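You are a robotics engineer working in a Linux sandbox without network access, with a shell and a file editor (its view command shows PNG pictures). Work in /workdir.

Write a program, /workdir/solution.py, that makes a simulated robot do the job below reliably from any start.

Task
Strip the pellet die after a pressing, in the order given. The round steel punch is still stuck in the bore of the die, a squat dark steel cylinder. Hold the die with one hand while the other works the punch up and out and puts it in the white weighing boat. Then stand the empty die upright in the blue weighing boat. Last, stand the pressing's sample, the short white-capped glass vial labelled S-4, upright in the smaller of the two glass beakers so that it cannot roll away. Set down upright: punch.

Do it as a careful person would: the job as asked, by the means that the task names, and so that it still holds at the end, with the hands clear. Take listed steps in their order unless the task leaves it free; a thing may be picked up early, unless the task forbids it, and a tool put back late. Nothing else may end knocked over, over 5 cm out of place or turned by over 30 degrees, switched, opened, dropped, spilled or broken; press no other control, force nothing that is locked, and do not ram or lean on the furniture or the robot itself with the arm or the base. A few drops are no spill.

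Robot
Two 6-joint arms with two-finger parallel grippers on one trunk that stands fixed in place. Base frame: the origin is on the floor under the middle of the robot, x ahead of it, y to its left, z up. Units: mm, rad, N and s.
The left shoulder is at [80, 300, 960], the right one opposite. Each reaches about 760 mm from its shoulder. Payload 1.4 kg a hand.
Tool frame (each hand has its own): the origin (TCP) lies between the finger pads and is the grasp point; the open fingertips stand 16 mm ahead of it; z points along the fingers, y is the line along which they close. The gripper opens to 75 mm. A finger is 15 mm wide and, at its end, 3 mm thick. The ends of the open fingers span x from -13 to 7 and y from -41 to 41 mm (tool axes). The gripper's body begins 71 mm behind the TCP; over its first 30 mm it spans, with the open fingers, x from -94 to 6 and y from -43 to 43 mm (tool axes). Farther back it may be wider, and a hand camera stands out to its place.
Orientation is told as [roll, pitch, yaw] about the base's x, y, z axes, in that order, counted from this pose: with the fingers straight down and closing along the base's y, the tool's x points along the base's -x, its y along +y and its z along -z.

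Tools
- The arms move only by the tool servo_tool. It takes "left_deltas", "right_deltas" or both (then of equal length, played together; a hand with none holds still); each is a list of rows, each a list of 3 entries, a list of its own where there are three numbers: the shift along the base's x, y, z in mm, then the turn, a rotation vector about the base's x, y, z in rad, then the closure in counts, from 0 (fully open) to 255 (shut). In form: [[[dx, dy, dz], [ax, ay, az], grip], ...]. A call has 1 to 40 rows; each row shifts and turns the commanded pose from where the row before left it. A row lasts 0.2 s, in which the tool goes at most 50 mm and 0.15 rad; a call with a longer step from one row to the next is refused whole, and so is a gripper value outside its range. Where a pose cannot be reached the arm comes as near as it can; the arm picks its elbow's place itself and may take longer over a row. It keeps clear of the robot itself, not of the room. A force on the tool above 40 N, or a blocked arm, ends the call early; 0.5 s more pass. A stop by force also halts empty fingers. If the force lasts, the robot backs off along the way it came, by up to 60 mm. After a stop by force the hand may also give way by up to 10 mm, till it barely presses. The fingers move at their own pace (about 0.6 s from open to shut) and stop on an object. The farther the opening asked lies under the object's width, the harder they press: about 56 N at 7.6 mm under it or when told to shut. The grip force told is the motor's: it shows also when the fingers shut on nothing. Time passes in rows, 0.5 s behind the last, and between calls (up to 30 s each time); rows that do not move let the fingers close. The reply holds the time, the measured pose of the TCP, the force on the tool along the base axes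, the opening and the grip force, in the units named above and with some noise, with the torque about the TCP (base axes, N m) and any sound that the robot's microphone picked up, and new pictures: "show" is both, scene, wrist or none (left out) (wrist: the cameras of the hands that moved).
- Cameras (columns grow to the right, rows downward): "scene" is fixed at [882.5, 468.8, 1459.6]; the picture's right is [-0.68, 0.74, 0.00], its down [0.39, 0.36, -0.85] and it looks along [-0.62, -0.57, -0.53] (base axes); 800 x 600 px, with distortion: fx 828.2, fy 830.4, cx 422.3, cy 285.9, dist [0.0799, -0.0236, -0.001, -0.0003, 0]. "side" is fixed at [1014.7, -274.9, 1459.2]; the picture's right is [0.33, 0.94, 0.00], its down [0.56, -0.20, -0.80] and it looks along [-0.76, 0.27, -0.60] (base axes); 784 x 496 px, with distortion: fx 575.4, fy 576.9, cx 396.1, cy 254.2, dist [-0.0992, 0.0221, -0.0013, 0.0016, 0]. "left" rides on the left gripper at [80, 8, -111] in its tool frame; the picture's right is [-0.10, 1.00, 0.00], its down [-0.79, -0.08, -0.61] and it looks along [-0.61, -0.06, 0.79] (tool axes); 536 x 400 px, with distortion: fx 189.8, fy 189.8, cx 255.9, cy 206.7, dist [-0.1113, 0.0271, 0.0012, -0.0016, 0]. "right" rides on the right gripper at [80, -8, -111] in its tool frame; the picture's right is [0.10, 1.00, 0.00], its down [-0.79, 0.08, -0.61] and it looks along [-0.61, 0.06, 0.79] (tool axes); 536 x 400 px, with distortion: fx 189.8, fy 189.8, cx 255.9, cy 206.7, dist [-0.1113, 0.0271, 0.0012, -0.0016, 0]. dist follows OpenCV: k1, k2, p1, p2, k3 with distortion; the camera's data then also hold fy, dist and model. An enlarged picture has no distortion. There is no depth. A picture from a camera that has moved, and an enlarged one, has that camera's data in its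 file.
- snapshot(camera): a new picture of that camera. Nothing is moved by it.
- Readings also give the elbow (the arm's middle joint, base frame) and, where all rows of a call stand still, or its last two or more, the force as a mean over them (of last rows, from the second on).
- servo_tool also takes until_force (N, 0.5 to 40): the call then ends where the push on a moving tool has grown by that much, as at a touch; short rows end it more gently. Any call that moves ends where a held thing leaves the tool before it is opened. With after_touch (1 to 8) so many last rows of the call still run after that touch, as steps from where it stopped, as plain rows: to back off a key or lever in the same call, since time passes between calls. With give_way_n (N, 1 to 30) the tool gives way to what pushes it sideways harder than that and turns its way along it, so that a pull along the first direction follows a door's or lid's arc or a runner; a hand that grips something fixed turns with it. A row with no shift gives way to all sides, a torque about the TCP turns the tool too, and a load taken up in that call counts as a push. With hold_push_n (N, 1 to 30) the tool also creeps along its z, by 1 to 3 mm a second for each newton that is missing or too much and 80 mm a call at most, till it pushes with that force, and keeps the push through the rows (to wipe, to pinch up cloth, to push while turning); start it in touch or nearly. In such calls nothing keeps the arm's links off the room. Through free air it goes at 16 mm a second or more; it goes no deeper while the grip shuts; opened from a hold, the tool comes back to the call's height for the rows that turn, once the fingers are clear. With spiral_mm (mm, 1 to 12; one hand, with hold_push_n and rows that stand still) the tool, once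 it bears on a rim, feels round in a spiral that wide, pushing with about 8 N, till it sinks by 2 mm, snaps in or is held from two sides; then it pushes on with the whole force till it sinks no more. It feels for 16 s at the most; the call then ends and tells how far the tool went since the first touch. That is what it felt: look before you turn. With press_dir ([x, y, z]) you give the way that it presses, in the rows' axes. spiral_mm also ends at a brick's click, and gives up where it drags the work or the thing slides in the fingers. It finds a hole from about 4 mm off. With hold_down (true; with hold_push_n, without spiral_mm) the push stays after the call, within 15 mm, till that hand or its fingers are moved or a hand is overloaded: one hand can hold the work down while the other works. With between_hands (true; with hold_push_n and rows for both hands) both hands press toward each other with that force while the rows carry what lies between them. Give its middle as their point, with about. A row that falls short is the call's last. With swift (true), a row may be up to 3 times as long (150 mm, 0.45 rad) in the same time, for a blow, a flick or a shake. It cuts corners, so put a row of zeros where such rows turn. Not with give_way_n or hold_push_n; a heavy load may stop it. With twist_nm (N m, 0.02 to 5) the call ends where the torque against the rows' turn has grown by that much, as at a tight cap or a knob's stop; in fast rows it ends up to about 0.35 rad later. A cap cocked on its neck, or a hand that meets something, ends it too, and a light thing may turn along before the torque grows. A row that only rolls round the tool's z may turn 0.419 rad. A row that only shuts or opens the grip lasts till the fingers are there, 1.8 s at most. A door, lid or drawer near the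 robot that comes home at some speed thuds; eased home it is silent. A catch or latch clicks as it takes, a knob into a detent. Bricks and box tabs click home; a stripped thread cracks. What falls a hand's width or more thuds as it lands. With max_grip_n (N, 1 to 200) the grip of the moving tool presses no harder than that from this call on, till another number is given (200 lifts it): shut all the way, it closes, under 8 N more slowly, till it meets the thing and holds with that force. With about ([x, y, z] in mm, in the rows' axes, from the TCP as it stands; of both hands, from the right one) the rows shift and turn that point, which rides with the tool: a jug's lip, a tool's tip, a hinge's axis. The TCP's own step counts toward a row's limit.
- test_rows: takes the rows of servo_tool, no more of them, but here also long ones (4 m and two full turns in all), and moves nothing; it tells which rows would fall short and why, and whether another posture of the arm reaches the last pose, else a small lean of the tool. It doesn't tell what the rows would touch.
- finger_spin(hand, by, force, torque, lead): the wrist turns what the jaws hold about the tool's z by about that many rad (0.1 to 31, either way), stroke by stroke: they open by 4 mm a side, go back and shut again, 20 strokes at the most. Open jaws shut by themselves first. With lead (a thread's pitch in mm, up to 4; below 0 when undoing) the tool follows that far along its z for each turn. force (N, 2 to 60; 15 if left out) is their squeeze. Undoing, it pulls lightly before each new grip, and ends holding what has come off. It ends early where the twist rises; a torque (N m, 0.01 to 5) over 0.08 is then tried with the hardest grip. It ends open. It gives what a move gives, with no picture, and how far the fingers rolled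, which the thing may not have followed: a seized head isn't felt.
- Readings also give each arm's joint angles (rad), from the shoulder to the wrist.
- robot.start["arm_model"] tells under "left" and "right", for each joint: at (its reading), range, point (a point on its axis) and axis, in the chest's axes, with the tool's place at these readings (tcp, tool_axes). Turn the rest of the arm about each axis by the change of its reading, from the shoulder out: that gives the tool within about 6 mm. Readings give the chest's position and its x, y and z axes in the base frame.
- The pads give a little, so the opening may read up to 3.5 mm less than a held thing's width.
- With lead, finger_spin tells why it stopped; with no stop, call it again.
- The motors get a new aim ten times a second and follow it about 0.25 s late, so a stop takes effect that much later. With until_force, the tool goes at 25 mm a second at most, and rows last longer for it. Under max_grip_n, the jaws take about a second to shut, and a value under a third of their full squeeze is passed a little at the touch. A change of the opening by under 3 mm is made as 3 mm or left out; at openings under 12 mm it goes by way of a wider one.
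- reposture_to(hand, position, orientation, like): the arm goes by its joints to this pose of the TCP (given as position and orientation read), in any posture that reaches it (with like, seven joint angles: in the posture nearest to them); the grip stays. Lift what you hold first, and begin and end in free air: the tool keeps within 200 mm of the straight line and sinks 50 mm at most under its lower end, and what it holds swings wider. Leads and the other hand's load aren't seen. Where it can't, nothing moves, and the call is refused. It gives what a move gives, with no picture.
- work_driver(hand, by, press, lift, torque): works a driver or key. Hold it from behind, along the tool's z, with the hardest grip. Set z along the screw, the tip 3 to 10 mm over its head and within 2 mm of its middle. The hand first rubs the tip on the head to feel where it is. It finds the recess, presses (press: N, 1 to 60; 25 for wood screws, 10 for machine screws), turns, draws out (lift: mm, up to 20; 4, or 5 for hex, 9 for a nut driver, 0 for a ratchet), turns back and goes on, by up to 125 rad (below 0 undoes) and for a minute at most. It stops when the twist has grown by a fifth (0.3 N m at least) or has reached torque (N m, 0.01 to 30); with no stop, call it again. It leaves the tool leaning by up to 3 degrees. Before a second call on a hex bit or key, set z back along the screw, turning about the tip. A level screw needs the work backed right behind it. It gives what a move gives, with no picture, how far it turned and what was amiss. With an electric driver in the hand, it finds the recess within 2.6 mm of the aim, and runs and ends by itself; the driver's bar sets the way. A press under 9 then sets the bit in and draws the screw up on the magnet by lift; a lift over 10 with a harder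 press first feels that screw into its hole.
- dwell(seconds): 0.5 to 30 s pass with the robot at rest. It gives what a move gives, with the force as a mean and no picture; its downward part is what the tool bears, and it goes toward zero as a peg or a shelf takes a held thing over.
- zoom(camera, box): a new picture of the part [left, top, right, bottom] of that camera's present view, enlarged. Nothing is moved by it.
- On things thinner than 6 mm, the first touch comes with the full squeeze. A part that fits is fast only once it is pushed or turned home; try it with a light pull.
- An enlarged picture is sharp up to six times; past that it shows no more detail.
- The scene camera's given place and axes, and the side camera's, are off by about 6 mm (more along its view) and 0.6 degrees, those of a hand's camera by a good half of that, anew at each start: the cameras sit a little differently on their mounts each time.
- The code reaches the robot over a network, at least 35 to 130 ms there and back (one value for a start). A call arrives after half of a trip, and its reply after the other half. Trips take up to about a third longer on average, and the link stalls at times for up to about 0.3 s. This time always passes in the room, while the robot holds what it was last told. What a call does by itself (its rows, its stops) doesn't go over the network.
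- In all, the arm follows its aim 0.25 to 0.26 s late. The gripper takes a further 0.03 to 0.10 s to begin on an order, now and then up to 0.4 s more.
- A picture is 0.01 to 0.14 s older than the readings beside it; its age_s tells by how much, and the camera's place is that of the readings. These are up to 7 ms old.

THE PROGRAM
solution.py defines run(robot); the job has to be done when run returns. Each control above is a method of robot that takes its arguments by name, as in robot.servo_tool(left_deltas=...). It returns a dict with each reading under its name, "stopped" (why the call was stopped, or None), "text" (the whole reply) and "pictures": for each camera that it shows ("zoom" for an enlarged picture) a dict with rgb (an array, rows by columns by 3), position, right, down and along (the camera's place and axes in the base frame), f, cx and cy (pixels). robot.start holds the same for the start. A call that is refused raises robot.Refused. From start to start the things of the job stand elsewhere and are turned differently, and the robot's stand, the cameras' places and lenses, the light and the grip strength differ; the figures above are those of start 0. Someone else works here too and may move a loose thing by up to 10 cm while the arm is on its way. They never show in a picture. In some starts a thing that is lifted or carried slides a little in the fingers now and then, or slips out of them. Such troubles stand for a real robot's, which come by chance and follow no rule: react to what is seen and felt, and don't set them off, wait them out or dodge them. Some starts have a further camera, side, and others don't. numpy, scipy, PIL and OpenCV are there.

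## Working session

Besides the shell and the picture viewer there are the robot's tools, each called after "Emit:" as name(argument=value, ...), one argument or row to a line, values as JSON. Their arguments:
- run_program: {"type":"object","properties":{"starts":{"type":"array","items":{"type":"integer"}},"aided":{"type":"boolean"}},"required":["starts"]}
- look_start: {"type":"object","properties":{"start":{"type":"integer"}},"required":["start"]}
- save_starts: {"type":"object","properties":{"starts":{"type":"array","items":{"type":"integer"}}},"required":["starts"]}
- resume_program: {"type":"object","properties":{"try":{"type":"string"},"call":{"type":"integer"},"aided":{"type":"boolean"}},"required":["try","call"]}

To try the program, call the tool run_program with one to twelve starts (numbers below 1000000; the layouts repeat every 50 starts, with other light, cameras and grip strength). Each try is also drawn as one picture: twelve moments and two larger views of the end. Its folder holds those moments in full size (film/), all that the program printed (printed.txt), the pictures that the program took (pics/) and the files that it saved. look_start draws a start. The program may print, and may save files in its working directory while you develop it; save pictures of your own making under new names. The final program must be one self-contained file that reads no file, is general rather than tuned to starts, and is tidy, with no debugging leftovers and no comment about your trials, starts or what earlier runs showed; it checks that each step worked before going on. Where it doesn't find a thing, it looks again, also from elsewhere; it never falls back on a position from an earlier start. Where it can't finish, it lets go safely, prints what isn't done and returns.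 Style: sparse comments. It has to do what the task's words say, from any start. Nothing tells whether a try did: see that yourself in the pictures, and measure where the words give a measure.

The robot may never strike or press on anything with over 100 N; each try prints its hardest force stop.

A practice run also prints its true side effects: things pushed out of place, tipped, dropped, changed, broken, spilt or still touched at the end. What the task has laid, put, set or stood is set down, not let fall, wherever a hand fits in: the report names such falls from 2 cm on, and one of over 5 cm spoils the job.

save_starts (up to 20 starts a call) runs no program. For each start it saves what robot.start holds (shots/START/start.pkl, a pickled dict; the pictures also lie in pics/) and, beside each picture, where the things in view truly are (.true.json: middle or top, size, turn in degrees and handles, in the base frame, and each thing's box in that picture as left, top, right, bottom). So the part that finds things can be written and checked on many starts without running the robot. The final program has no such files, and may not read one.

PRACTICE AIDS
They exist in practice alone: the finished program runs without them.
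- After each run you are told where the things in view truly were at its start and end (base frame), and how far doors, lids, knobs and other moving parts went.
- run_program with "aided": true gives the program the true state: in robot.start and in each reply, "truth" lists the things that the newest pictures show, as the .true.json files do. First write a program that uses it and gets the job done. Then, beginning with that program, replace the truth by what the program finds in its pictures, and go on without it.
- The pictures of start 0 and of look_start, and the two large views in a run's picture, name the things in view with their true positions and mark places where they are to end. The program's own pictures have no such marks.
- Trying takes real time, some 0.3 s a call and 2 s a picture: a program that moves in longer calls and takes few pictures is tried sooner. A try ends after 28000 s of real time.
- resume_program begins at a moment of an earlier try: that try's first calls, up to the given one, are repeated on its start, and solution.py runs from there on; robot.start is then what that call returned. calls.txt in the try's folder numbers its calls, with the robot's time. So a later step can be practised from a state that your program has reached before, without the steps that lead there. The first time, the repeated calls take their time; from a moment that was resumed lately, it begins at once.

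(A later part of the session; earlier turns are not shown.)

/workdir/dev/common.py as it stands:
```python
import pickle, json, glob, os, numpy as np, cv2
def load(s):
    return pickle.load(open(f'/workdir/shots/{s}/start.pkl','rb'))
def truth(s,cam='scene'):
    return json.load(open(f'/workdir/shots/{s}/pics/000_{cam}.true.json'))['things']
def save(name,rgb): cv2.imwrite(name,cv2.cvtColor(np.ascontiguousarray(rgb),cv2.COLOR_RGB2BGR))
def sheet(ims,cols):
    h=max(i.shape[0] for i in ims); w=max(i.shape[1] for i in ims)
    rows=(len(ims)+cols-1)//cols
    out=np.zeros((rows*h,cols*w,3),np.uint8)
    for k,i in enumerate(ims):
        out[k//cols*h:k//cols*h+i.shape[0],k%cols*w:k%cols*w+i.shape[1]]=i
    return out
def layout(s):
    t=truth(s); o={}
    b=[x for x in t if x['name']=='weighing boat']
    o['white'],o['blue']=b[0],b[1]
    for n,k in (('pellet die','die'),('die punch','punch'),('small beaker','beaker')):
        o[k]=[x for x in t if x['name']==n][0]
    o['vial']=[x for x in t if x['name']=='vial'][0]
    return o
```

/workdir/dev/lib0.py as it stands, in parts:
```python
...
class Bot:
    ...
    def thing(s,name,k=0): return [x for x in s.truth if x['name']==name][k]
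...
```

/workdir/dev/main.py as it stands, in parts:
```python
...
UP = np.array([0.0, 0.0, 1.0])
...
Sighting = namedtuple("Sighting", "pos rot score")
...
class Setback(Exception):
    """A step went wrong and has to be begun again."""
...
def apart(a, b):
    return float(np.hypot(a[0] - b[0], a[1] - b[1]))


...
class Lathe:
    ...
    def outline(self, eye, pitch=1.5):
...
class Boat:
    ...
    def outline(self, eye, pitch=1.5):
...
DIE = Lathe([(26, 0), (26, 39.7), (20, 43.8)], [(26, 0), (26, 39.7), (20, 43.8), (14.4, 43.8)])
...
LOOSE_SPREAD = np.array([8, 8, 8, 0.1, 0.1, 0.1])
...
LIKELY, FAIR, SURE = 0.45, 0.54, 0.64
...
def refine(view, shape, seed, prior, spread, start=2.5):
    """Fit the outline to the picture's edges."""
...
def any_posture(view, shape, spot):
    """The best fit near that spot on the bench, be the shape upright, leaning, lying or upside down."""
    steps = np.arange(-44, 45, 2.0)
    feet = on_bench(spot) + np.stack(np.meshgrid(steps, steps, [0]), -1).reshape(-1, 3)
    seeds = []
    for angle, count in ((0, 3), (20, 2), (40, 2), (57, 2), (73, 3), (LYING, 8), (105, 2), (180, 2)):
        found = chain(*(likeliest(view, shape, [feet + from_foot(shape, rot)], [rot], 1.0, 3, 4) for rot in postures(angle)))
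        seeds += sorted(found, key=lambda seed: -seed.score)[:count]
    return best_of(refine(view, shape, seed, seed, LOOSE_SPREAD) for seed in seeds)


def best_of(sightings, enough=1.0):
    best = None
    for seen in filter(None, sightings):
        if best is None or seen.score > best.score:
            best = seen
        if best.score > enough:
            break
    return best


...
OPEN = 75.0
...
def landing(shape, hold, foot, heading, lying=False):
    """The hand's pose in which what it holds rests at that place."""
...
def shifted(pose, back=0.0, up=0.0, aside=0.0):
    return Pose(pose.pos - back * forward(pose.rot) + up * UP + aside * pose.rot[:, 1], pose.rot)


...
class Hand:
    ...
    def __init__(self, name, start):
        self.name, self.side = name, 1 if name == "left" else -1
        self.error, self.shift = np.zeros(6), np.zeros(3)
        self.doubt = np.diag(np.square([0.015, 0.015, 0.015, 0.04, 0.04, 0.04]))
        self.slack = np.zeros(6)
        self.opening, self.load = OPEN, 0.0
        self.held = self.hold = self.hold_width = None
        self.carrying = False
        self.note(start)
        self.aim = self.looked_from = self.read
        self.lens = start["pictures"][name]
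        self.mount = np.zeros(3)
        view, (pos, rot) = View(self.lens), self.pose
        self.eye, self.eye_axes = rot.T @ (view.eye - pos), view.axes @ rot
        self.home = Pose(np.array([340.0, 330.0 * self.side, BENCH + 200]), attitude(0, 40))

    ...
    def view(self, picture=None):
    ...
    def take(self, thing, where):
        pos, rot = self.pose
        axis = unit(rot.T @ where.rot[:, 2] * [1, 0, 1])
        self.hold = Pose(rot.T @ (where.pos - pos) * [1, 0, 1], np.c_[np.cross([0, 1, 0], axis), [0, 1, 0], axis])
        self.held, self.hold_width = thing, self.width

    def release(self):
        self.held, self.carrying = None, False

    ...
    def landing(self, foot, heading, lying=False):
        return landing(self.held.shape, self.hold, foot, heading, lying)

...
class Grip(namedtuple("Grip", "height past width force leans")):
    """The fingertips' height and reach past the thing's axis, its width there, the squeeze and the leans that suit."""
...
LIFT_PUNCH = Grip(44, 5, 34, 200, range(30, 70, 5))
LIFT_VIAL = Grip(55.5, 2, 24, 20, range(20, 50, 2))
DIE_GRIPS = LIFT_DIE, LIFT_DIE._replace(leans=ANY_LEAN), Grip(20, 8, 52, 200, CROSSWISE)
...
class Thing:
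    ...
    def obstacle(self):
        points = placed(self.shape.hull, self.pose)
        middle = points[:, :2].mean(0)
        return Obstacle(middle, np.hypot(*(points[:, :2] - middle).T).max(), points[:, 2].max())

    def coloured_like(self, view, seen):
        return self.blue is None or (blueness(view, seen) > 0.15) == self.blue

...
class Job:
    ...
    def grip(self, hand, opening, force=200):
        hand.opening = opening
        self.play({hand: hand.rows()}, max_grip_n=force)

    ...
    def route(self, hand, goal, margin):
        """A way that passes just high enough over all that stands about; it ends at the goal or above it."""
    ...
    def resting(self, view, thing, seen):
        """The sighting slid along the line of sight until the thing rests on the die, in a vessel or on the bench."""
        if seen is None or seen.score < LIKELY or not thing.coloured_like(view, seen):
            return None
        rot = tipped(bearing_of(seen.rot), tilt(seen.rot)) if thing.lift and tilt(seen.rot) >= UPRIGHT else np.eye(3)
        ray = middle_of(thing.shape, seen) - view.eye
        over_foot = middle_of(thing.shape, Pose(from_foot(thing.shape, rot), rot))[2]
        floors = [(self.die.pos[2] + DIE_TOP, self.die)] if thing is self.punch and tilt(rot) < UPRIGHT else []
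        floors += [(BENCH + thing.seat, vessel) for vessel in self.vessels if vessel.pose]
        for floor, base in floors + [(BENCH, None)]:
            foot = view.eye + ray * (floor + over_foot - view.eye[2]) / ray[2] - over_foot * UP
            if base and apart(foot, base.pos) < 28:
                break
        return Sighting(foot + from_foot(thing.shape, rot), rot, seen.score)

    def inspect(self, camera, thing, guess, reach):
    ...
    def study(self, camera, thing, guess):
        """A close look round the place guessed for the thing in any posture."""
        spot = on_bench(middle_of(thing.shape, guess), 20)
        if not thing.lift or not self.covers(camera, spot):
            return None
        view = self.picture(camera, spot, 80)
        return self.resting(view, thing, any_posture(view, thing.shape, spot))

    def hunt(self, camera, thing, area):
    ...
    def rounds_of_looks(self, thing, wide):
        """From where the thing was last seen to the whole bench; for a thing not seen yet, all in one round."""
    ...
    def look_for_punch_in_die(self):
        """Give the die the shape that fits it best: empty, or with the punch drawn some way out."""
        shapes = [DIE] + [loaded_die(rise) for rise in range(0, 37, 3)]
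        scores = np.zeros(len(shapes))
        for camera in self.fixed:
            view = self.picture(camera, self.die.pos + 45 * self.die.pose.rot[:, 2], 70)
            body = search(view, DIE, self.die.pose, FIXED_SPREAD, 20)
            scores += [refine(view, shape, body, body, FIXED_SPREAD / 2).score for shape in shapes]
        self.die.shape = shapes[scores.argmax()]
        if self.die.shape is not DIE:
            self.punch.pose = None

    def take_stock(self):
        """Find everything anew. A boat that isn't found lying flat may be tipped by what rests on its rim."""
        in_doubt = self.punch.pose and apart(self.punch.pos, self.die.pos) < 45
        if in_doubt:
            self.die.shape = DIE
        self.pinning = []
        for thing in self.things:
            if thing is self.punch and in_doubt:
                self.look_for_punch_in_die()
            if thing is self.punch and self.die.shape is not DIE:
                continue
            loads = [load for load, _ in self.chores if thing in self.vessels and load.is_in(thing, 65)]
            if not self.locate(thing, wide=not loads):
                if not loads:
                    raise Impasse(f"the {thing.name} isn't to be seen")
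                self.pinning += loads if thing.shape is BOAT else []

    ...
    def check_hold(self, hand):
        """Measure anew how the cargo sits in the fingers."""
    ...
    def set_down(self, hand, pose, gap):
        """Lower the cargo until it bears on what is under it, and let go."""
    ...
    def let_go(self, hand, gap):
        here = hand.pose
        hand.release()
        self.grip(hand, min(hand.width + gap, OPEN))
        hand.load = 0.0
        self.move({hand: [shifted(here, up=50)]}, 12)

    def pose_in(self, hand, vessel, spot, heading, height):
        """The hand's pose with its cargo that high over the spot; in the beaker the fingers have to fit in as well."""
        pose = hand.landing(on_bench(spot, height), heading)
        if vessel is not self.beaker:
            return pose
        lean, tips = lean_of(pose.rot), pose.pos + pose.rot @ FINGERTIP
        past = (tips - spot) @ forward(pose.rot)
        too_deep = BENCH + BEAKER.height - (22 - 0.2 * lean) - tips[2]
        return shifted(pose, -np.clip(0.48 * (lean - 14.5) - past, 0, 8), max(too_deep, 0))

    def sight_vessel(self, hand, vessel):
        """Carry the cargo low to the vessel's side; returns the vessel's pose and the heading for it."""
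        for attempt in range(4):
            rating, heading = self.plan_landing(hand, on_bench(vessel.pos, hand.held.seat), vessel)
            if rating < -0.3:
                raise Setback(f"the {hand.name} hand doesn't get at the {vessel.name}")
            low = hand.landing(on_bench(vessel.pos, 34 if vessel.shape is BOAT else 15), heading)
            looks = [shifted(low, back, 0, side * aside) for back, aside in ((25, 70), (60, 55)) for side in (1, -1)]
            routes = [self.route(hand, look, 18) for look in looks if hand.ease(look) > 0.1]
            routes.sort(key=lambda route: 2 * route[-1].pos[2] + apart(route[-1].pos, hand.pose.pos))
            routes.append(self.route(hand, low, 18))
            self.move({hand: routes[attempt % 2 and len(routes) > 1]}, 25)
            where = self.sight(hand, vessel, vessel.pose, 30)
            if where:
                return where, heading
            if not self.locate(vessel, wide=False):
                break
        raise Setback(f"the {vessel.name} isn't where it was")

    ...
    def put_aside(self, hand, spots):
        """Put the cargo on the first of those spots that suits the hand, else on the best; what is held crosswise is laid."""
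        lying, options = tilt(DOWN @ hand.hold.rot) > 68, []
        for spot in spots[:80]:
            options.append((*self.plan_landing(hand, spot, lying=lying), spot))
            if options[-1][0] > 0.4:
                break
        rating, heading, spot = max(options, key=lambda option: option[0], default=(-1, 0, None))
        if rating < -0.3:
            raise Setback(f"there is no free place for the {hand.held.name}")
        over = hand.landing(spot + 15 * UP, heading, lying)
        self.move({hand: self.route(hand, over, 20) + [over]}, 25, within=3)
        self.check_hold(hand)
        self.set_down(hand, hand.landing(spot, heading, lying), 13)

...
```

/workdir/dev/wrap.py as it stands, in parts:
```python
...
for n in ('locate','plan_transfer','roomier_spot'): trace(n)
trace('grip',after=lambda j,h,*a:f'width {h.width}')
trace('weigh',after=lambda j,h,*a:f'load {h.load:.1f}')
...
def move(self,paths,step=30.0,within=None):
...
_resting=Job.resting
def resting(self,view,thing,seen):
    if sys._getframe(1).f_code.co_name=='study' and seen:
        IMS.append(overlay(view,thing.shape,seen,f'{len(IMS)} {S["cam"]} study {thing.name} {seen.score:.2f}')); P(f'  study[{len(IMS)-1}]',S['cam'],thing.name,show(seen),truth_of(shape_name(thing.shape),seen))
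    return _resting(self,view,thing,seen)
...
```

View /workdir/runs/016_start1/film/07_127s.png

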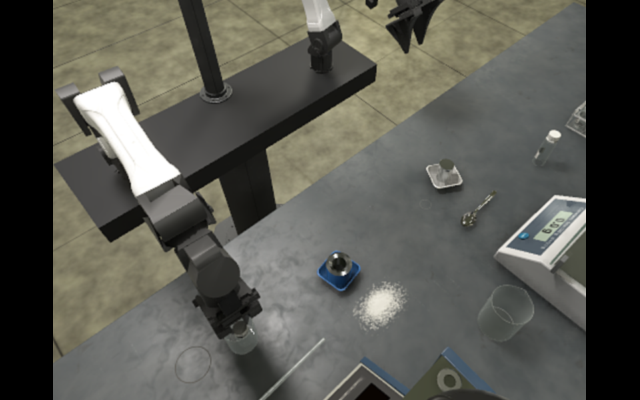

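```bash
cd /workdir; ./lg 016_start17 | head -52
```

```text
== 016_start17
 0.0 #0 cwd /workdir/runs/016_start17
 4.8 #24 take_stock blue boat [590.9 79.8 860. ] | white boat [504.3 230.8 860. ] | small beaker [ 459.4 -135.1 859. ] | die [455.4 -6.8 860. ] | vial [ 407.3 -199.4 859. ]
 4.8 #24 roomier_spot left 0.33 = [435.4 13.2 860. ] 
 4.8 #24 plan_transfer die g31 [435.4 13.2 860. ] = (0.79 g31 right 40.00 30) 
 4.8 #24 > approach right die 40 30 [0, 1, 2, 3]
 26.6 #36 MOVE off right [1.5 1.7 2.4] calls 6 q [36. 31.7 82.6 34.6 5.4 -1.7]
 26.6 #36 arrived [1.5 1.7 2.4] shift [ 2.5 2.4 -0. ] err [ 0. 0.2 0.1 0.5 -3.1 -1.8]
 34.2 #44 check_hold right hold [25.5 0. 40.2] swing -30.3 side -0.2 w 51.6
 34.2 #44 > put_aside right
 35.9 #46 check_hold right hold [25.4 0. 40.3] swing -30.3 side -0.2 w 51.6
 47.1 #59 take_stock blue boat [590.4 78.5 860. ] | white boat [504. 230.6 860. ] | small beaker [ 458.8 -135.9 859. ] | die [431.4 9.4 860. ] | vial [ 407.3 -199.3 859. ]
 47.1 #59 > approach right die 60 59 [0, 1]
 54.1 #63 > approach left die -100 63 [0, 1, 2, 3]
 65.2 #71 arrived [ 0.3 -0.3 0.2] shift [-4.1 3. 0. ] err [ 0.1 -0.1 -0. -2. -3.5 1.5]
 66.8 #72 > approach right die 60 59 [2, 3]
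 69.5 #75 arrived [0.3 0.8 0.2] shift [ 1.8 0.9 -0. ] err [-0. 0.3 0.3 -0.1 -2.5 -2.3]
 73.3 #78 STOPPED stopped in row 1 (left hand): the held thing left the tool; the commanded pose is now the measured one
 73.3 #78 ! pull the punch left the fingers
 73.3 #78 ! strip the punch left the fingers
 73.3 #78 ! advance the punch left the fingers
 86.4 #90 study[37] scene die [431.7 9.3 899.5] axis [0.01, 0.0, -1.0] 0.76 | true [427. 17. 880.] tilt 0
 86.4 #94 look_for_punch_in_die DIE
 86.4 #97 study[44] scene punch [413.1 -18.9 870. ] axis [0.34, 0.53, 0.78] 0.59 | true [427. 17. 893.] tilt 0
 86.4 #98 study[45] side punch [392.3 28.6 870.9] axis [0.61, -0.21, 0.76] 0.49 | true [427. 17. 893.] tilt 0
 86.4 #98 > from_above right 120
 97.2 #100 study[46] right punch [435.7 14.1 865.1] axis [-0.03, -0.03, 1.0] 0.41 | true [427. 17. 893.] tilt 0
102.0 #101 take_stock blue boat [590.3 78.3 860. ] | white boat [504. 230.6 860. ] | small beaker [ 458.2 -136.4 859. ] | die [433.4 11.6 904. ] TILT 179 | vial [ 407.3 -199.3 859. ] | punch [412.6 -19.6 868.8] TILT 38
102.0 #101 > set_upright punch
102.0 #101 plan_transfer punch g44 [452.6 120.4 860. ] = (0.06 g44 right 47.60 60) 
102.0 #101 > approach right punch 47 60 [0, 1, 2, 3]
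106.3 #103 ! pick the punch isn't where it was
106.3 #103 ! set_upright the punch isn't where it was
106.3 #103 ! advance the punch isn't where it was
110.3 #112 look_for_punch_in_die DIE
110.3 #115 study[58] scene punch [414. -18.1 871.4] axis [0.33, 0.53, 0.78] 0.59 | true [427. 17. 893.] tilt 0
110.3 #116 study[59] side punch [391.4 29.2 870.3] axis [0.61, -0.22, 0.76] 0.47 | true [427. 17. 893.] tilt 0
110.3 #116 > from_above right 120
119.8 #118 study[60] right punch [434.6 13.6 866. ] axis [-0.02, -0.03, 1.0] 0.39 | true [427. 17. 893.] tilt 0
124.5 #119 take_stock blue boat [590.3 78.3 860. ] | white boat [504. 230.6 860. ] | small beaker [ 459.1 -135.5 859. ] | die [433.4 11.6 904. ] TILT 179 | vial [ 407.3 -199.3 859. ] | punch [413.9 -19.5 868.7] TILT 38
124.5 #119 > set_upright punch
124.5 #119 plan_transfer punch g44 [453.9 100.5 860. ] = (0.05 g44 right 49.23 60) 
124.5 #119 > approach right punch 49 60 [0, 1, 2, 3]
128.6 #121 ! pick the punch isn't where it was
128.6 #121 ! set_upright the punch isn't where it was
128.6 #121 ! advance the punch isn't where it was
132.6 #130 look_for_punch_in_die DIE
132.6 #133 study[72] scene punch [414.2 -17.7 871.9] axis [0.33, 0.53, 0.78] 0.58 | true [427. 17. 893.] tilt 0
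132.6 #134 study[73] side punch [392. 28.7 871.5] axis [0.62, -0.22, 0.76] 0.49 | true [427. 17. 893.] tilt 0
132.6 #134 > from_above right 120
142.3 #136 study[74] right punch [434.2 13.5 866.2] axis [-0.01, -0.03, 1.0] 0.43 | true [427. 17. 893.] tilt 0
147.0 #137 take_stock blue boat [590.3 78.3 860. ] | white boat [504. 230.6 860. ] | small beaker [ 458.2 -136.3 859. ] | die [433.4 11.6 904. ] TILT 179 | vial [ 407.3 -199.3 859. ] | punch [412.9 -19.5 868.7] TILT 38
```

```bash
cd /workdir; ./lg 016_start107 | grep -v study | head -75
```

```text
== 016_start107
 0.0 #0 cwd /workdir/runs/016_start107
 4.7 #25 > from_above left 170
 20.6 #34 > from_above right 170
 27.5 #43 > from_above left 170
 35.9 #53 > from_above right 170
 42.9 #61 take_stock blue boat [656.9 106.1 860. ] | white boat [569.5 238. 860. ] | small beaker [ 583.3 -221.8 859. ] | die [520.7 59.4 860. ] | vial [ 478.4 -141. 859. ]
 42.9 #61 > approach right die 90 59 [0, 1]
 51.9 #67 > approach left die -80 63 [0, 1, 2, 3]
 65.7 #80 arrived [0.3 0.8 0.1] shift [ 8.7 -4.1 -0. ] err [ 0.1 0.3 -0.1 -1.5 3. 1.1]
 67.2 #81 > approach right die 90 59 [2, 3]
 74.7 #90 arrived [ 0. -0.1 1.5] shift [18. 5.7 0. ] err [-0.6 0.9 0.3 0.6 -0.7 2.7]
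 88.5 #101 FAULT ('punch', 'lift', 0) cargo [515.4 110.3 920.1]
 93.8 #103 ! strip the punch left the fingers
 93.8 #103 ! advance the punch left the fingers
105.4 #117 take_stock blue boat [658.1 98.3 860. ] | white boat [570.4 233.8 860. ] | small beaker [ 565.5 -229.1 859. ] | die [521. 58.9 860. ] | vial [ 478.6 -140.9 859. ] | punch [503.9 114.7 874.9] TILT 87
105.4 #117 > set_upright punch
105.4 #117 plan_transfer punch g44 [543.9 -45.3 860. ] = (-0.05 g44 left -24.69 -35) 
105.4 #117 plan_transfer punch g18 [543.9 -45.3 860. ] = (0.01 g18 left -24.69 -70) 
105.4 #117 > approach left punch -24 -70 [0, 1, 2, 3]
118.6 #125 arrived [-0.4 -0.1 0.8] shift [ 9.5 -1.2 -0. ] err [ 0.2 0.1 -0.2 -1.8 3.2 1. ]
123.1 #131 check_hold left hold [-19.2 0. 18.1] swing 69.8 side 0.2 w 27.8
123.1 #131 > put_aside left
127.4 #134 check_hold left hold [-19.3 0. 18. ] swing 69.9 side 0.3 w 27.8
137.7 #147 take_stock blue boat [658.1 98.1 860. ] | white boat [570.5 233.4 860. ] | small beaker [ 565.4 -229. 859. ] | die [521.2 58.5 860. ] | vial [ 478.7 -141.1 859. ] | punch [511.5 110.4 874.1] TILT 85
137.7 #147 > set_upright punch
137.7 #147 plan_transfer punch g44 [531.5 -49.6 860. ] = (0.19 g44 left 98.04 50) 
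137.7 #147 > approach left punch 98 50 [0, 1, 2, 3]
152.6 #157 arrived [ 0.5 -0.1 -1. ] shift [ 8.4 -4.7 0. ] err [ 0.1 0.1 -0.1 -1.7 3.4 1. ]
156.3 #161 check_hold left hold [38. 0.9 39.7] swing -48.9 side -0.2 w 33.0
156.3 #161 > put_aside left
166.1 #167 check_hold left hold [37.2 0.8 42. ] swing -45.6 side -0.7 w 32.8
176.7 #180 take_stock blue boat [658.2 97.7 860. ] | white boat [570.5 233.1 860. ] | small beaker [ 565.4 -229. 859. ] | die [521.2 58.4 860. ] | vial [ 478.8 -141.3 859. ] | punch [529.3 -50.7 860. ]
176.7 #180 plan_transfer punch g44 [570.5 233.1 863. ] white boat = (0.79 g44 left -40.00 40) 
176.7 #180 > approach left punch -40 40 [0, 1, 2, 3]
194.9 #196 arrived [-0.3 0.2 -0.4] shift [ 6.6 -6.3 -0. ] err [ 0. 0.3 -0.2 -0.8 3.6 1.6]
199.2 #201 check_hold left hold [31.3 0.4 47.1] swing -39.7 side -0.3 w 32.8
199.2 #201 > put left white boat
202.6 #204 check_hold left hold [31.3 0.4 47.2] swing -39.7 side -0.3 w 32.8
205.6 #207 check_hold left hold [31.2 0.4 47.2] swing -39.6 side -0.3 w 32.8
214.3 #218 take_stock blue boat [658.2 97.5 860. ] | white boat [572.7 232.6 860. ] | small beaker [ 581.3 -223.7 859. ] | die [521.5 57.6 860. ] | vial [ 479.1 -141.9 859. ] | punch [570.8 234.5 863. ]
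214.3 #218 plan_transfer die g31 [658.2 97.5 867. ] blue boat = (0.79 g31 left -30.00 45) 
214.3 #218 > approach left die -30 45 [0, 1, 2, 3]
228.6 #230 arrived [-0.4 -0.7 0. ] shift [ 8.8 -4.9 -0. ] err [ 0.1 0.2 -0.2 -1.3 3.2 1.8]
235.6 #238 check_hold left hold [27.8 0.1 32.9] swing -45.0 side 0.1 w 51.6
235.6 #238 > put left blue boat
237.4 #239 STOPPED stopped in row 4 (left hand): the held thing left the tool; the commanded pose is now the measured one
237.4 #239 MOVE off left [19.2 -5.5 46.3] calls 1 q [-24.6 32.2 76.3 19.5 0.4 -5.2]
237.4 #239 ! put the die left the fingers
237.4 #239 ! advance the die left the fingers
241.4 #249 take_stock blue boat [658.4 96.7 860. ] | white boat [572.8 232.2 860. ] | small beaker [ 565.5 -229.2 859. ] | die [564.1 68.1 904. ] TILT 179 | vial [ 479.2 -142. 859. ] | punch [570.9 234.3 863. ]
241.4 #249 > set_upright die
241.4 #249 plan_transfer die g31 [524.1 8.1 860. ] = (-3.01 g31 right -6.11 -65) 
241.4 #249 plan_transfer die g20 [524.1 8.1 860. ] = (0.76 g20 left 103.89 -130) 
241.4 #249 > approach left die 103 -130 [0, 1, 2, 3]
255.1 #256 arrived [0.4 0.4 0.1] shift [ 8. -8.7 -0. ] err [-0. 0.3 -0.4 -1.4 3.4 1.6]
261.7 #263 check_hold left hold [-5. 0.4 -3.3] swing 134.2 side 0.1 w 51.6
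261.7 #263 > put_aside left
261.7 #263 ! put_aside there is no free place for the die
261.7 #263 ! set_upright there is no free place for the die
261.7 #263 ! advance there is no free place for the die
261.7 #263 > put_aside left
261.7 #263 ! put_aside there is no free place for the die
261.7 #263 > put_aside left
261.7 #263 ! put_aside there is no free place for the die
261.7 #263 > put_aside left
261.7 #263 ! put_aside there is no free place for the die
261.7 #263 > put_aside left
261.7 #263 ! put_aside there is no free place for the die
261.7 #263 > put_aside left
261.7 #263 ! put_aside there is no free place for the die
261.7 #263 > put_aside left
261.7 #263 ! put_aside there is no free place for the die
261.7 #263 > put_aside left
261.7 #263 ! put_aside there is no free place for the die
```

```bash
cd /workdir; grep -E '#(79|8[0-9]|9[0-9]|10[01]) ' runs/016_start17/log.txt | cut -c1-190; grep -E '#(24[0-9]) ' runs/016_start107/log.txt | cut -c1-190; ./lg 016_start3 | grep -v 'study' | sed -n 1,70p | cut -c1-200
```

```text
 80.0 #81 > let_go right 22
 81.0 #82    at right [426.4   0.  899.5] tilt 58.8 load 0.0
 81.0 #82 grip right 73.60 = None width 73.7
 82.6 #83 > park right
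 86.4 #85   look[32] scene BOAT 0.87 [590.5  78.6 860.7] d [0.1 0.  0.7] tilt 0.2 | true [586.  84. 870.] tilt 0
 86.4 #85 locate blue boat = True 
 86.4 #86   look[33] scene BOAT 0.87 [503.8 230.4 859.3] d [-0.2 -0.2 -0.7] tilt 0.1 | true [501. 237. 870.] tilt 0
 86.4 #86 locate white boat = True 
 86.4 #87   look[34] scene BEAKER 0.66 [ 457.3 -138.5  855.9] d [-1.5 -2.5 -3.1] tilt 0.4 | true [ 454. -128.  898.] tilt 0
 86.4 #87 locate small beaker = True 
 86.4 #88   look[35] scene DIE 0.62 [431.9   9.2 859.5] d [ 0.5 -0.2 -0.5] tilt 0.4 | true [427.  17. 880.] tilt 0
 86.4 #89   look[36] side DIE 0.61 [424.9  17.2 859.5] d [-6.5  7.9 -0.5] tilt 0.1 | true [427.  17. 880.] tilt 0
 86.4 #90   study[37] scene die [431.7   9.3 899.5] axis [0.01, 0.0, -1.0] 0.76 | true [427.  17. 880.] tilt 0
 86.4 #90 locate die = True 
 86.4 #91   look[38] scene VIAL 0.63 [ 420.4 -201.5  867.8] d [13.1 -2.2  8.8] tilt 0.9 | true [ 410. -200.  890.] tilt 0
 86.4 #92   look[39] side VIAL 0.66 [ 411.2 -199.4  864.8] d [ 4.  -0.1  5.8] tilt 0.4 | true [ 410. -200.  890.] tilt 0
 86.4 #92 locate vial = True 
 86.4 #93   look[40] scene DIE 0.78 [431.5   9.  899.2] d [-1.8 -2.6 -4.8] tilt 179.5 | true [427.  17. 880.] tilt 0
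 86.4 #94   look[41] side DIE 0.75 [425.   17.2 899.7] d [-8.4  5.6 -4.3] tilt 179.7 | true [427.  17. 880.] tilt 0
 86.4 #94 look_for_punch_in_die = None DIE
 86.4 #95   look[42] scene PUNCH 0.50 [429.3   5.3 860.6] d [-2.7 -0.1  0.6] tilt 0.7 | true [427.  17. 893.] tilt 0
 86.4 #96   look[43] side PUNCH 0.43 [424.6  18.2 865.7] d [-7.4 12.8  5.7] tilt 0.8 | true [427.  17. 893.] tilt 0
 86.4 #97   study[44] scene punch [413.1 -18.9 870. ] axis [0.34, 0.53, 0.78] 0.59 | true [427.  17. 893.] tilt 0
 86.4 #98   study[45] side punch [392.3  28.6 870.9] axis [0.61, -0.21, 0.76] 0.49 | true [427.  17. 893.] tilt 0
 86.4 #98 > from_above right 120
 97.2 #100   study[46] right punch [435.7  14.1 865.1] axis [-0.03, -0.03, 1.0] 0.41 | true [427.  17. 893.] tilt 0
 97.2 #100 > park right
102.0 #101 locate punch = True 
102.0 #101 take_stock = None blue boat [590.3  78.3 860. ] | white boat [504.  230.6 860. ] | small beaker [ 458.2 -136.4  859. ] | die [433.4  11.6 904. ] TILT 179 | vial [ 407.3 -199.3  85
102.0 #101 > advance punch white boat
102.0 #101 > set_upright punch
102.0 #101 plan_transfer punch g44 [452.6 120.4 860. ] = (0.06 g44 right 47.60 60) 
102.0 #101 > pick punch (0.06 g44 right 47.60 60)
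102.0 #101 > approach right punch 47 60 [0, 1, 2, 3]
241.4 #241   look[97] scene BOAT 0.88 [658.3  97.4 859.3] d [ 0.1 -0.2 -0.7] tilt 0.5 | true [637.  90. 870.] tilt 0
241.4 #241 locate blue boat = True 
241.4 #242   look[98] scene BOAT 0.74 [573.  231.2 861.1] d [ 0.4 -1.3  1.1] tilt 0.5 | true [550. 224. 870.] tilt 0
241.4 #242 locate white boat = True 
241.4 #243   look[99] scene BEAKER 0.63 [ 581.9 -225.2  862.8] d [ 0.6 -1.5  3.8] tilt 0.1 | true [ 562. -231.  898.] tilt 0
241.4 #244   look[100] side BEAKER 0.73 [ 568.3 -211.4  876.7] d [-13.   12.2  17.7] tilt 0.2 | true [ 562. -231.  898.] tilt 0
241.4 #244 locate small beaker = True 
241.4 #245   look[101] scene DIE 0.15 [595.4  48.1 854.2] d [-12.6 -10.2  -5.8] tilt 3.9 | true [542.  64. 880.] tilt 0
241.4 #246   look[102] side DIE 0.10 [615.   64.  856.8] d [ 7.   5.7 -3.2] tilt 4.8 | true [542.  64. 880.] tilt 0
241.4 #247   study[103] scene die [563.2  71.3 900. ] axis [0.01, 0.01, -1.0] 0.84 | true [542.  64. 880.] tilt 0
241.4 #247 locate die = True 
241.4 #248   look[104] scene VIAL 0.67 [ 481.2 -145.4  865.4] d [ 2.1 -3.6  6.4] tilt 0.7 | true [ 460. -150.  890.] tilt 0
241.4 #248 locate vial = True 
241.4 #249   look[105] scene PUNCH 0.79 [570.9 234.7 863. ] d [0.  0.1 0. ] tilt 0.8 | true [549. 225. 889.] tilt 0
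241.4 #249 locate punch = True 
241.4 #249 take_stock = None blue boat [658.4  96.7 860. ] | white boat [572.8 232.2 860. ] | small beaker [ 565.5 -229.2  859. ] | die [564.1  68.1 904. ] TILT 179 | vial [ 479.2 -142.   85
241.4 #249 > advance die blue boat
241.4 #249 > set_upright die
241.4 #249 plan_transfer die g31 [524.1   8.1 860. ] = (-3.01 g31 right -6.11 -65) 
241.4 #249 plan_transfer die g20 [524.1   8.1 860. ] = (0.76 g20 left 103.89 -130) 
241.4 #249 > pick die (0.76 g20 left 103.89 -130)
241.4 #249 > approach left die 103 -130 [0, 1, 2, 3]
== 016_start3
 0.0 #0 cwd /workdir/runs/016_start3
 4.7 #15 take_stock blue boat [479.3 -62.8 860. ] | white boat [472.4 205.1 860. ] | small beaker [ 471.7 -167. 859. ] | die [399.5 -52.5 860. ] | vial [ 358.2 -254.7 859. ]
 4.7 #15 > approach right die 40 59 [0, 1]
 15.6 #19 > approach left die -110 63 [0, 1, 2, 3]
 31.1 #33 MOVE off left [ 2.5 -2.1 0. ] calls 6 q [-32. 34.3 85.4 35.2 -58. 66.8]
 31.1 #33 arrived [ 2.5 -2.1 0. ] shift [10.9 5. -0. ] err [ 0.6 0.6 0.4 1.7 -2.9 -1.5]
 32.6 #34 > approach right die 40 59 [2, 3]
 39.1 #42 arrived [ 0.4 -0. -0.1] shift [ 3.5 -1.6 -0. ] err [-0.1 0.4 0.6 0.7 -0.7 -0.5]
 49.2 #50 > put left white boat
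 53.4 #53 check_hold left hold [49.1 0.1 34.5] swing -62.5 side 0.2 w 32.8
 56.7 #56 check_hold left hold [48.8 -0. 34.7] swing -62.7 side 0.2 w 32.8
 71.4 #71 take_stock blue boat [481. -61.1 860. ] | white boat [475.2 205.1 860. ] | small beaker [ 471.7 -166.8 859. ] | die [399.6 -52.9 860. ] | vial [ 358.3 -254.5 859. ] | punch [472.1 205.4 863.
 71.4 #71 plan_transfer die g31 [481. -61.1 867. ] blue boat = (0.79 g31 right 10.00 30) 
 71.4 #71 > approach right die 10 30 [0, 1, 2, 3]
 78.0 #75 ! pick the die isn't where it was
 78.0 #75 ! advance the die isn't where it was
 81.6 #87 take_stock blue boat [481.1 -61. 860. ] | white boat [475.3 205.1 860. ] | small beaker [ 471.8 -166.7 859. ] | die [338.5 -37. 903.9] TILT 179 | vial [ 358.4 -254.4 859. ] | punch [472.3 20
 81.6 #87 > set_upright die
 81.6 #87 plan_transfer die g31 [338.5 -37. 860. ] = (-5.44 g31 left 154.51 30) 
 81.6 #87 plan_transfer die g20 [338.5 -37. 860. ] = (0.79 g20 left 34.51 -130) 
 81.6 #87 > approach left die 34 -130 [0, 1, 2, 3]
100.3 #96 arrived [ 0.2 -0.1 0.1] shift [13.5 5.7 -0. ] err [ 0.7 0.7 -0.2 3.1 -2.8 -0.8]
106.9 #103 check_hold left hold [-11.3 0.1 -3.6] swing 130.1 side 0.2 w 51.8
106.9 #103 > put_aside left
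112.7 #105 check_hold left hold [-10.5 0.1 1.2] swing 126.7 side 0.1 w 51.5
127.5 #122 take_stock blue boat [481.2 -60.9 860. ] | white boat [475.3 205.1 860. ] | small beaker [ 471. -166.9 859. ] | die [347.9 -15.6 885.9] TILT 89 | vial [ 358.4 -254.4 859. ] | punch [472.1 2
127.5 #122 > set_upright die
127.5 #122 plan_transfer die g31 [ 347.9 -115.6 860. ] = (0.79 g31 right 50.21 -40) 
127.5 #122 > approach right die 50 -40 [0, 1, 2, 3]
136.0 #128 ! pick the die isn't where it was
136.0 #128 ! set_upright the die isn't where it was
136.0 #128 ! advance the die isn't where it was
140.9 #136 take_stock blue boat [481.2 -60.9 860. ] | white boat [475.3 205.1 860. ] | small beaker [ 471.8 -166.7 859. ] | die [348. -15.6 885.9] TILT 89 | vial [ 358.4 -254.4 859. ] | punch [472.1 2
140.9 #136 > set_upright die
140.9 #136 plan_transfer die g31 [ 348. -115.6 860. ] = (0.63 g31 right 50.19 -50) 
140.9 #136 > approach right die 50 -50 [0, 1, 2, 3]
156.1 #150 MOVE off right [ 2.1 -0.2 1.9] calls 6 q [ 44.2 -0.4 131.8 6.3 2.9 -3.2]
156.1 #150 arrived [ 2.1 -0.2 1.9] shift [ 5.8 -3.5 -0. ] err [-0.4 0.4 0.6 1.1 0.5 -0.9]
161.7 #156 check_hold right hold [-26.9 -0.1 30.3] swing 50.1 side 0.1 w 51.8
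161.7 #156 > put_aside right
164.8 #157 STOPPED stopped in row 10 (right hand): the held thing left the tool; the commanded pose is now the measured one
164.8 #157 MOVE off right [-4.7 42. 22.2] calls 1 q [ 50.5 12. 101.9 47.3 -13.2 -31.7]
164.8 #157 ! put_aside the die left the fingers
164.8 #157 ! set_upright the die left the fingers
164.8 #157 ! advance the die left the fingers
170.0 #167 take_stock blue boat [481.2 -60.9 860. ] | white boat [475.3 205.1 860. ] | small beaker [ 471.1 -166.8 859. ] | die [347.7 -8.5 903.9] TILT 179 | vial [ 358.4 -254.4 859. ] | punch [472.1 
170.0 #167 > set_upright die
170.0 #167 plan_transfer die g31 [347.7 -8.5 860. ] = (-5.68 g31 left -110.11 65) 
170.0 #167 plan_transfer die g20 [347.7 -8.5 860. ] = (0.79 g20 left 49.89 -130) 
170.0 #167 > approach left die 49 -130 [0, 1, 2, 3]
183.8 #175 arrived [ 0.5 0.5 -0.2] shift [14. 6.8 0. ] err [ 0.7 0.6 -0.2 3.1 -2.8 -0.7]
191.1 #183 check_hold left hold [-11.1 0.1 -2.8] swing 129.7 side -0.0 w 51.8
191.1 #183 > put_aside left
197.8 #186 check_hold left hold [-11.2 0.1 -2.8] swing 129.6 side -0.0 w 51.8
210.2 #200 take_stock blue boat [481.2 -60.9 860. ] | white boat [475.3 205.1 860. ] | small beaker [ 471.8 -166.7 859. ] | die [360.3 7.3 885.9] TILT 89 | vial [ 358.4 -254.4 859. ] | punch [472.1 20
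210.2 #200 > set_upright die
210.2 #200 plan_transfer die g31 [320.3 -52.7 860. ] = (0.79 g31 right 50.55 -40) 
210.2 #200 > approach right die 50 -40 [0, 1, 2, 3]
221.2 #207 arrived [ 0.7 -0.8 -0.5] shift [ 5.2 -3.3 0. ] err [-0.4 0.3 0.6 1.1 0.6 -0.8]
227.2 #213 check_hold right hold [-27.2 -0.1 34.2] swing 40.1 side 0.0 w 51.8
227.2 #213 > put_aside right
232.9 #215 check_hold right hold [-27.8 -0. 34.6] swing 40.1 side 0.1 w 51.5
243.0 #226 take_stock blue boat [481.2 -60.9 860. ] | white boat [475.3 205.1 860. ] | small beaker [ 471.8 -166.7 859. ] | die [323.7 -52.3 860. ] | vial [ 358.4 -254.4 859. ] | punch [472.1 205.4 86
243.0 #226 plan_transfer die g31 [481.2 -60.9 867. ] blue boat = (0.79 g31 right 40.00 30) 
243.0 #226 > approach right die 40 30 [0, 1, 2, 3]
252.7 #233 arrived [ 0.6 -0.2 -0.1] shift [ 4.9 -2.2 0. ] err [-0.4 0.3 0.6 1.2 0.6 -0.9]
257.6 #238 check_hold right hold [22.7 0. 38.4] swing -29.8 side -0.1 w 51.5
257.6 #238 > put right blue boat
259.5 #240 DEPTH BOAT 0.57 -> 0.58 [ 7.3 1.1 -4.4]
```

View /workdir/runs/016_start17/looks1.jpg

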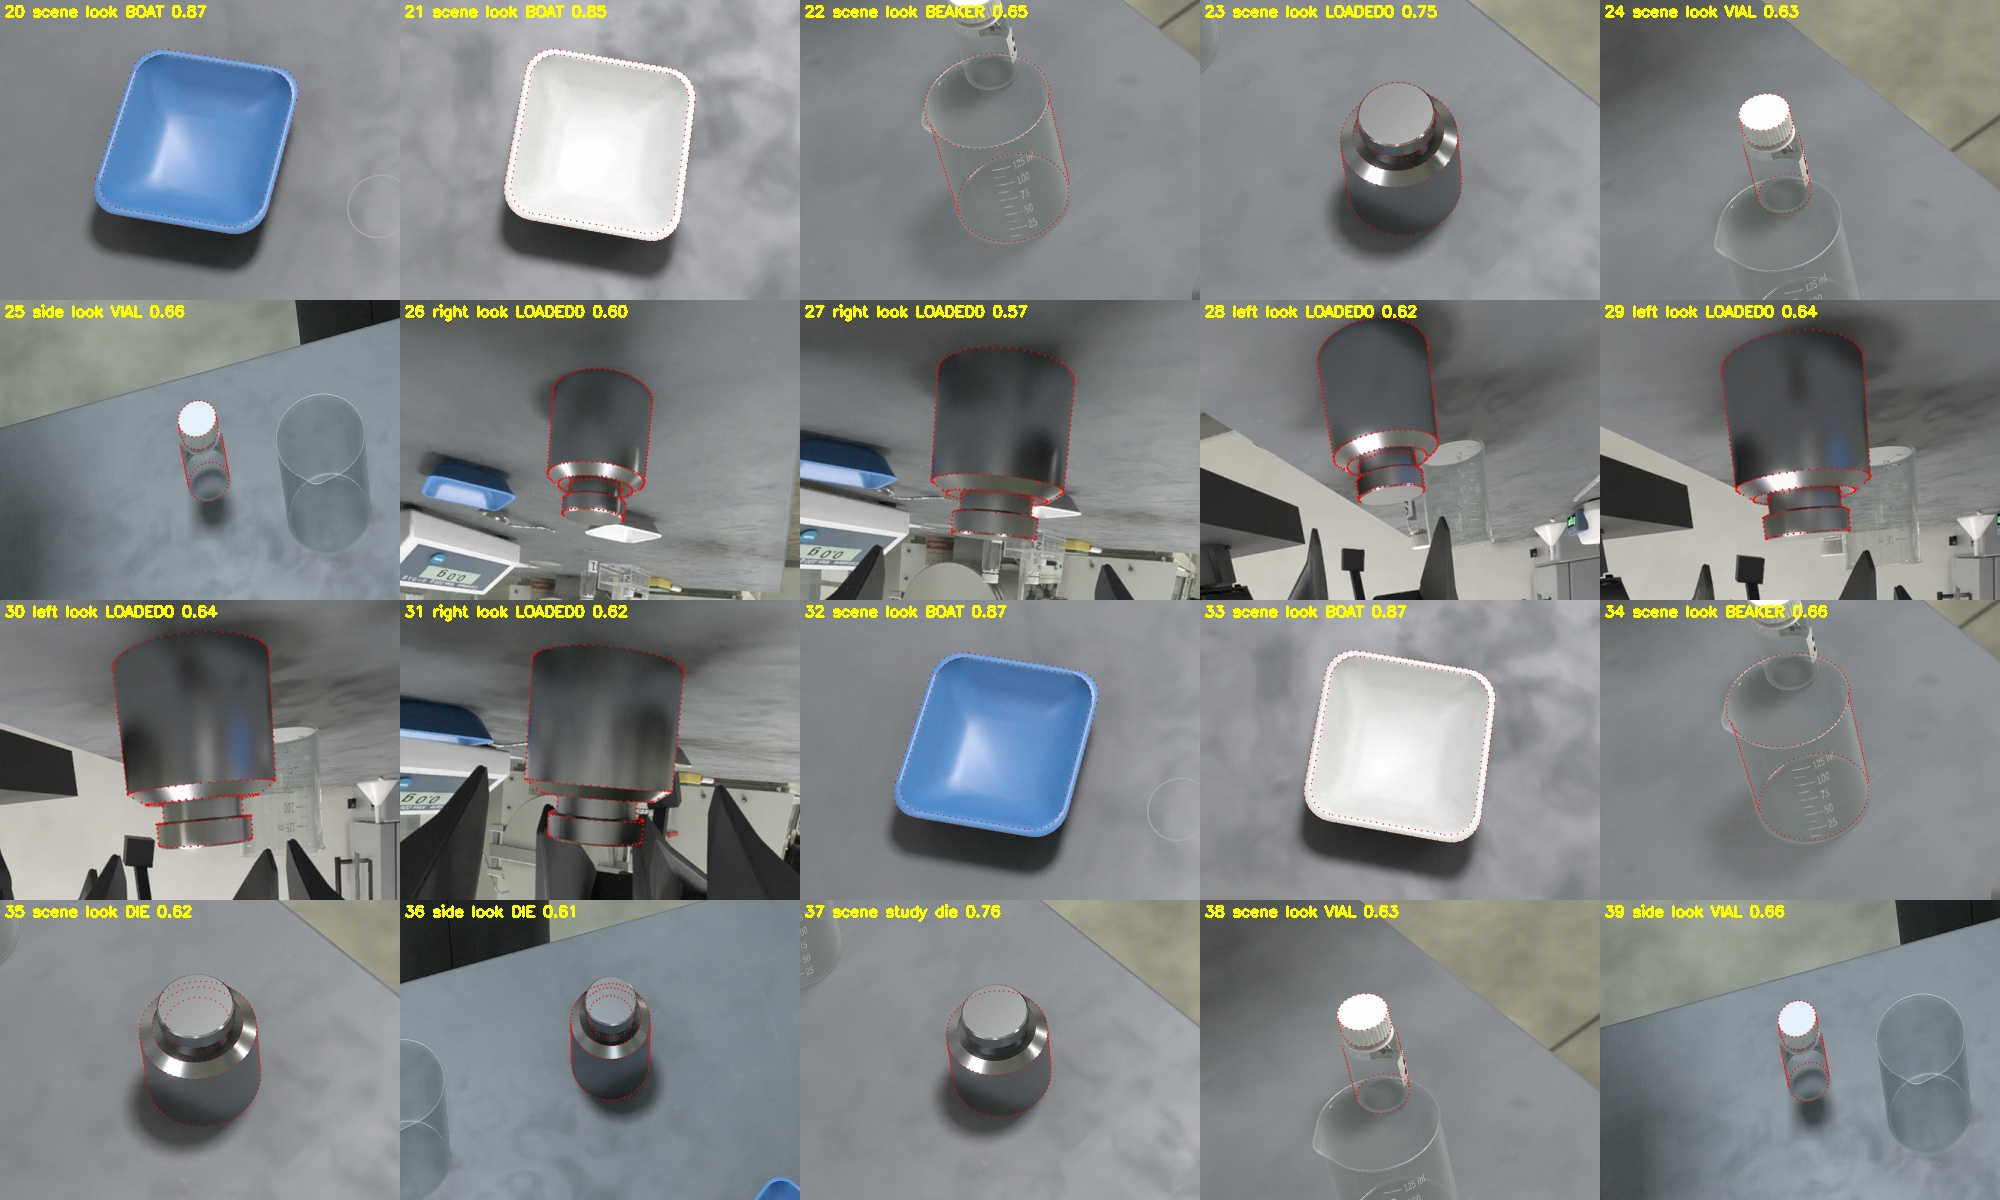

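```bash
cd /workdir/dev; python - <<'E'
s=open('main.py').read()
def rep(a,b,n=1):
    global s
    assert s.count(a)==n,(a,s.count(a)); s=s.replace(a,b)
rep('''    """The best fit near that spot on the bench, be the shape upright, leaning, lying or upside down."""''',
    '''    """Fits near that spot on the bench, upright, leaning, lying or upside down; the best supported first."""''')
rep('''    return best_of(refine(view, shape, seed, seed, LOOSE_SPREAD) for seed in seeds)
''','''    fits = [refine(view, shape, seed, seed, LOOSE_SPREAD) for seed in seeds]
    return sorted(fits, key=lambda fit: (0.35 - fit.score) * len(shape.outline(fit.rot.T @ (view.eye - fit.pos))[0]))
''')
rep('''        return self.resting(view, thing, any_posture(view, thing.shape, spot))
''','''        return next(filter(None, (self.resting(view, thing, fit) for fit in any_posture(view, thing.shape, spot))), None)
''')
rep('''        if seen is None or seen.score < LIKELY or not thing.coloured_like(view, seen):
            return None
        rot = tipped''','''        if seen.score < LIKELY or not thing.coloured_like(view, seen):
            return None
        rot = tipped''')
rep('''                break
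        return Sighting(foot + from_foot''','''                break
        if thing in (self.punch, self.vial) and base is not self.die and apart(foot, self.die.obstacle.middle) < 28:
            return None
        return Sighting(foot + from_foot''')
rep('''        best = None
        for looks in self.rounds_of_looks(thing, wide):
            seen = best_of(looks, SURE)
''','''        best = None
        for k, looks in enumerate(self.rounds_of_looks(thing, wide)):
            seen = best_of(looks, FAIR if k == 0 and thing.pose and not thing.dropped else SURE)
''')
rep('''        if self.die.shape is not DIE:
            self.punch.pose = None
''','')
rep('''        if in_doubt:
            self.die.shape = DIE
''','')
rep('''            if thing is self.punch and in_doubt:
                self.look_for_punch_in_die()
            if thing is self.punch and self.die.shape is not DIE:
                continue
''','''            if in_doubt and thing in (self.die, self.punch):
                self.look_for_punch_in_die()
            if thing is self.punch and self.die.shape is not DIE:
                thing.pose, thing.dropped = None, False
                continue
''')
rep('''        here = hand.pose
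        hand.release()
        self.grip(hand, min(hand.width + gap, OPEN))
        hand.load = 0.0
        self.move({hand: [shifted(here, up=50)]}, 12)
''','''        """Open and rise. Fingers that wedge against a wall would lift it, so they shut and try again higher up."""
        here, opening, force = hand.pose, min(hand.width + gap, OPEN), hand.held.lift.force
        hand.release()
        self.grip(hand, opening)
        for rise in (2.5, 5, 7.5, 10):
            if hand.width > opening - 0.8:
                break
            self.grip(hand, 0, force)
            self.move({hand: [shifted(here, up=rise)]}, 3, within=1)
            self.grip(hand, opening)
        hand.load = 0.0
        self.move({hand: [shifted(here, up=50)]}, 12)
''')
rep("(22 - 0.2 * lean)","(18.5 - 0.2 * lean)")
rep("LIFT_VIAL = Grip(55.5,","LIFT_VIAL = Grip(57,")
rep("self.held = self.hold = self.hold_width = None","self.held = self.hold = self.hold_width = self.taken_at = None")
rep("self.held, self.hold_width = thing, self.width","self.held, self.hold_width, self.taken_at = thing, self.width, self.pose")
rep('''        """Put the cargo on the first of those spots that suits the hand, else on the best; what is held crosswise is laid."""''',
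    '''        """Put the cargo on one of those spots, else back where it was; what is held crosswise is laid."""''')
rep('''        if rating < -0.3:
            raise Setback(f"there is no free place for the {hand.held.name}")
        over = hand.landing(spot + 15 * UP, heading, lying)
        self.move({hand: self.route(hand, over, 20) + [over]}, 25, within=3)
        self.check_hold(hand)
        self.set_down(hand, hand.landing(spot, heading, lying), 13)
''','''
        def goal():
            return hand.landing(spot, heading, lying) if rating > -0.3 else hand.taken_at

        over = shifted(goal(), up=15)
        self.move({hand: self.route(hand, over, 20) + [over]}, 25, within=3)
        self.check_hold(hand)
        self.set_down(hand, goal(), 13)
''')
rep("routes[attempt % 2 and len(routes) > 1]","routes[min(attempt % 2, len(routes) - 1)]")
open('main.py','w').write(s)
s=open('wrap.py').read()
rep("f'width {h.width}'","f'width {h.width} force {S[\"r\"][h.name+\"_gripper_force\"]}'")
rep("""    if sys._getframe(1).f_code.co_name=='study' and seen:
        IMS""","""    if sys._getframe(1).f_code.co_name=='<genexpr>' and S.get('studied') is not view and (_resting(self,view,thing,seen) or seen.score<LIKELY):
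        S['studied']=view
        IMS""")
open('wrap.py','w').write(s)
E
cat > plan.py <<'E'
PLAN={
 206:[('punch','look',45),('vial','look',45)],
 207:[('punch','lift',0),('die','look',0),('vial','look',0)],
 208:[('punch','pulled',0),('die','look',55),('vial','over',0)],
 209:[('punch','over',0),('die','rim',0),('vial','lift',40)],
}
E
python t5.py 1 2; grep -n 'things = ' main.py
```

```text
1 pull 0.89 95 -85 white 0.97 -10 | die 0.79 r 30 35 | vial 0.79 r 10 32 1 
701:        self.things = self.vessels + [self.die, self.vial, self.punch]
```

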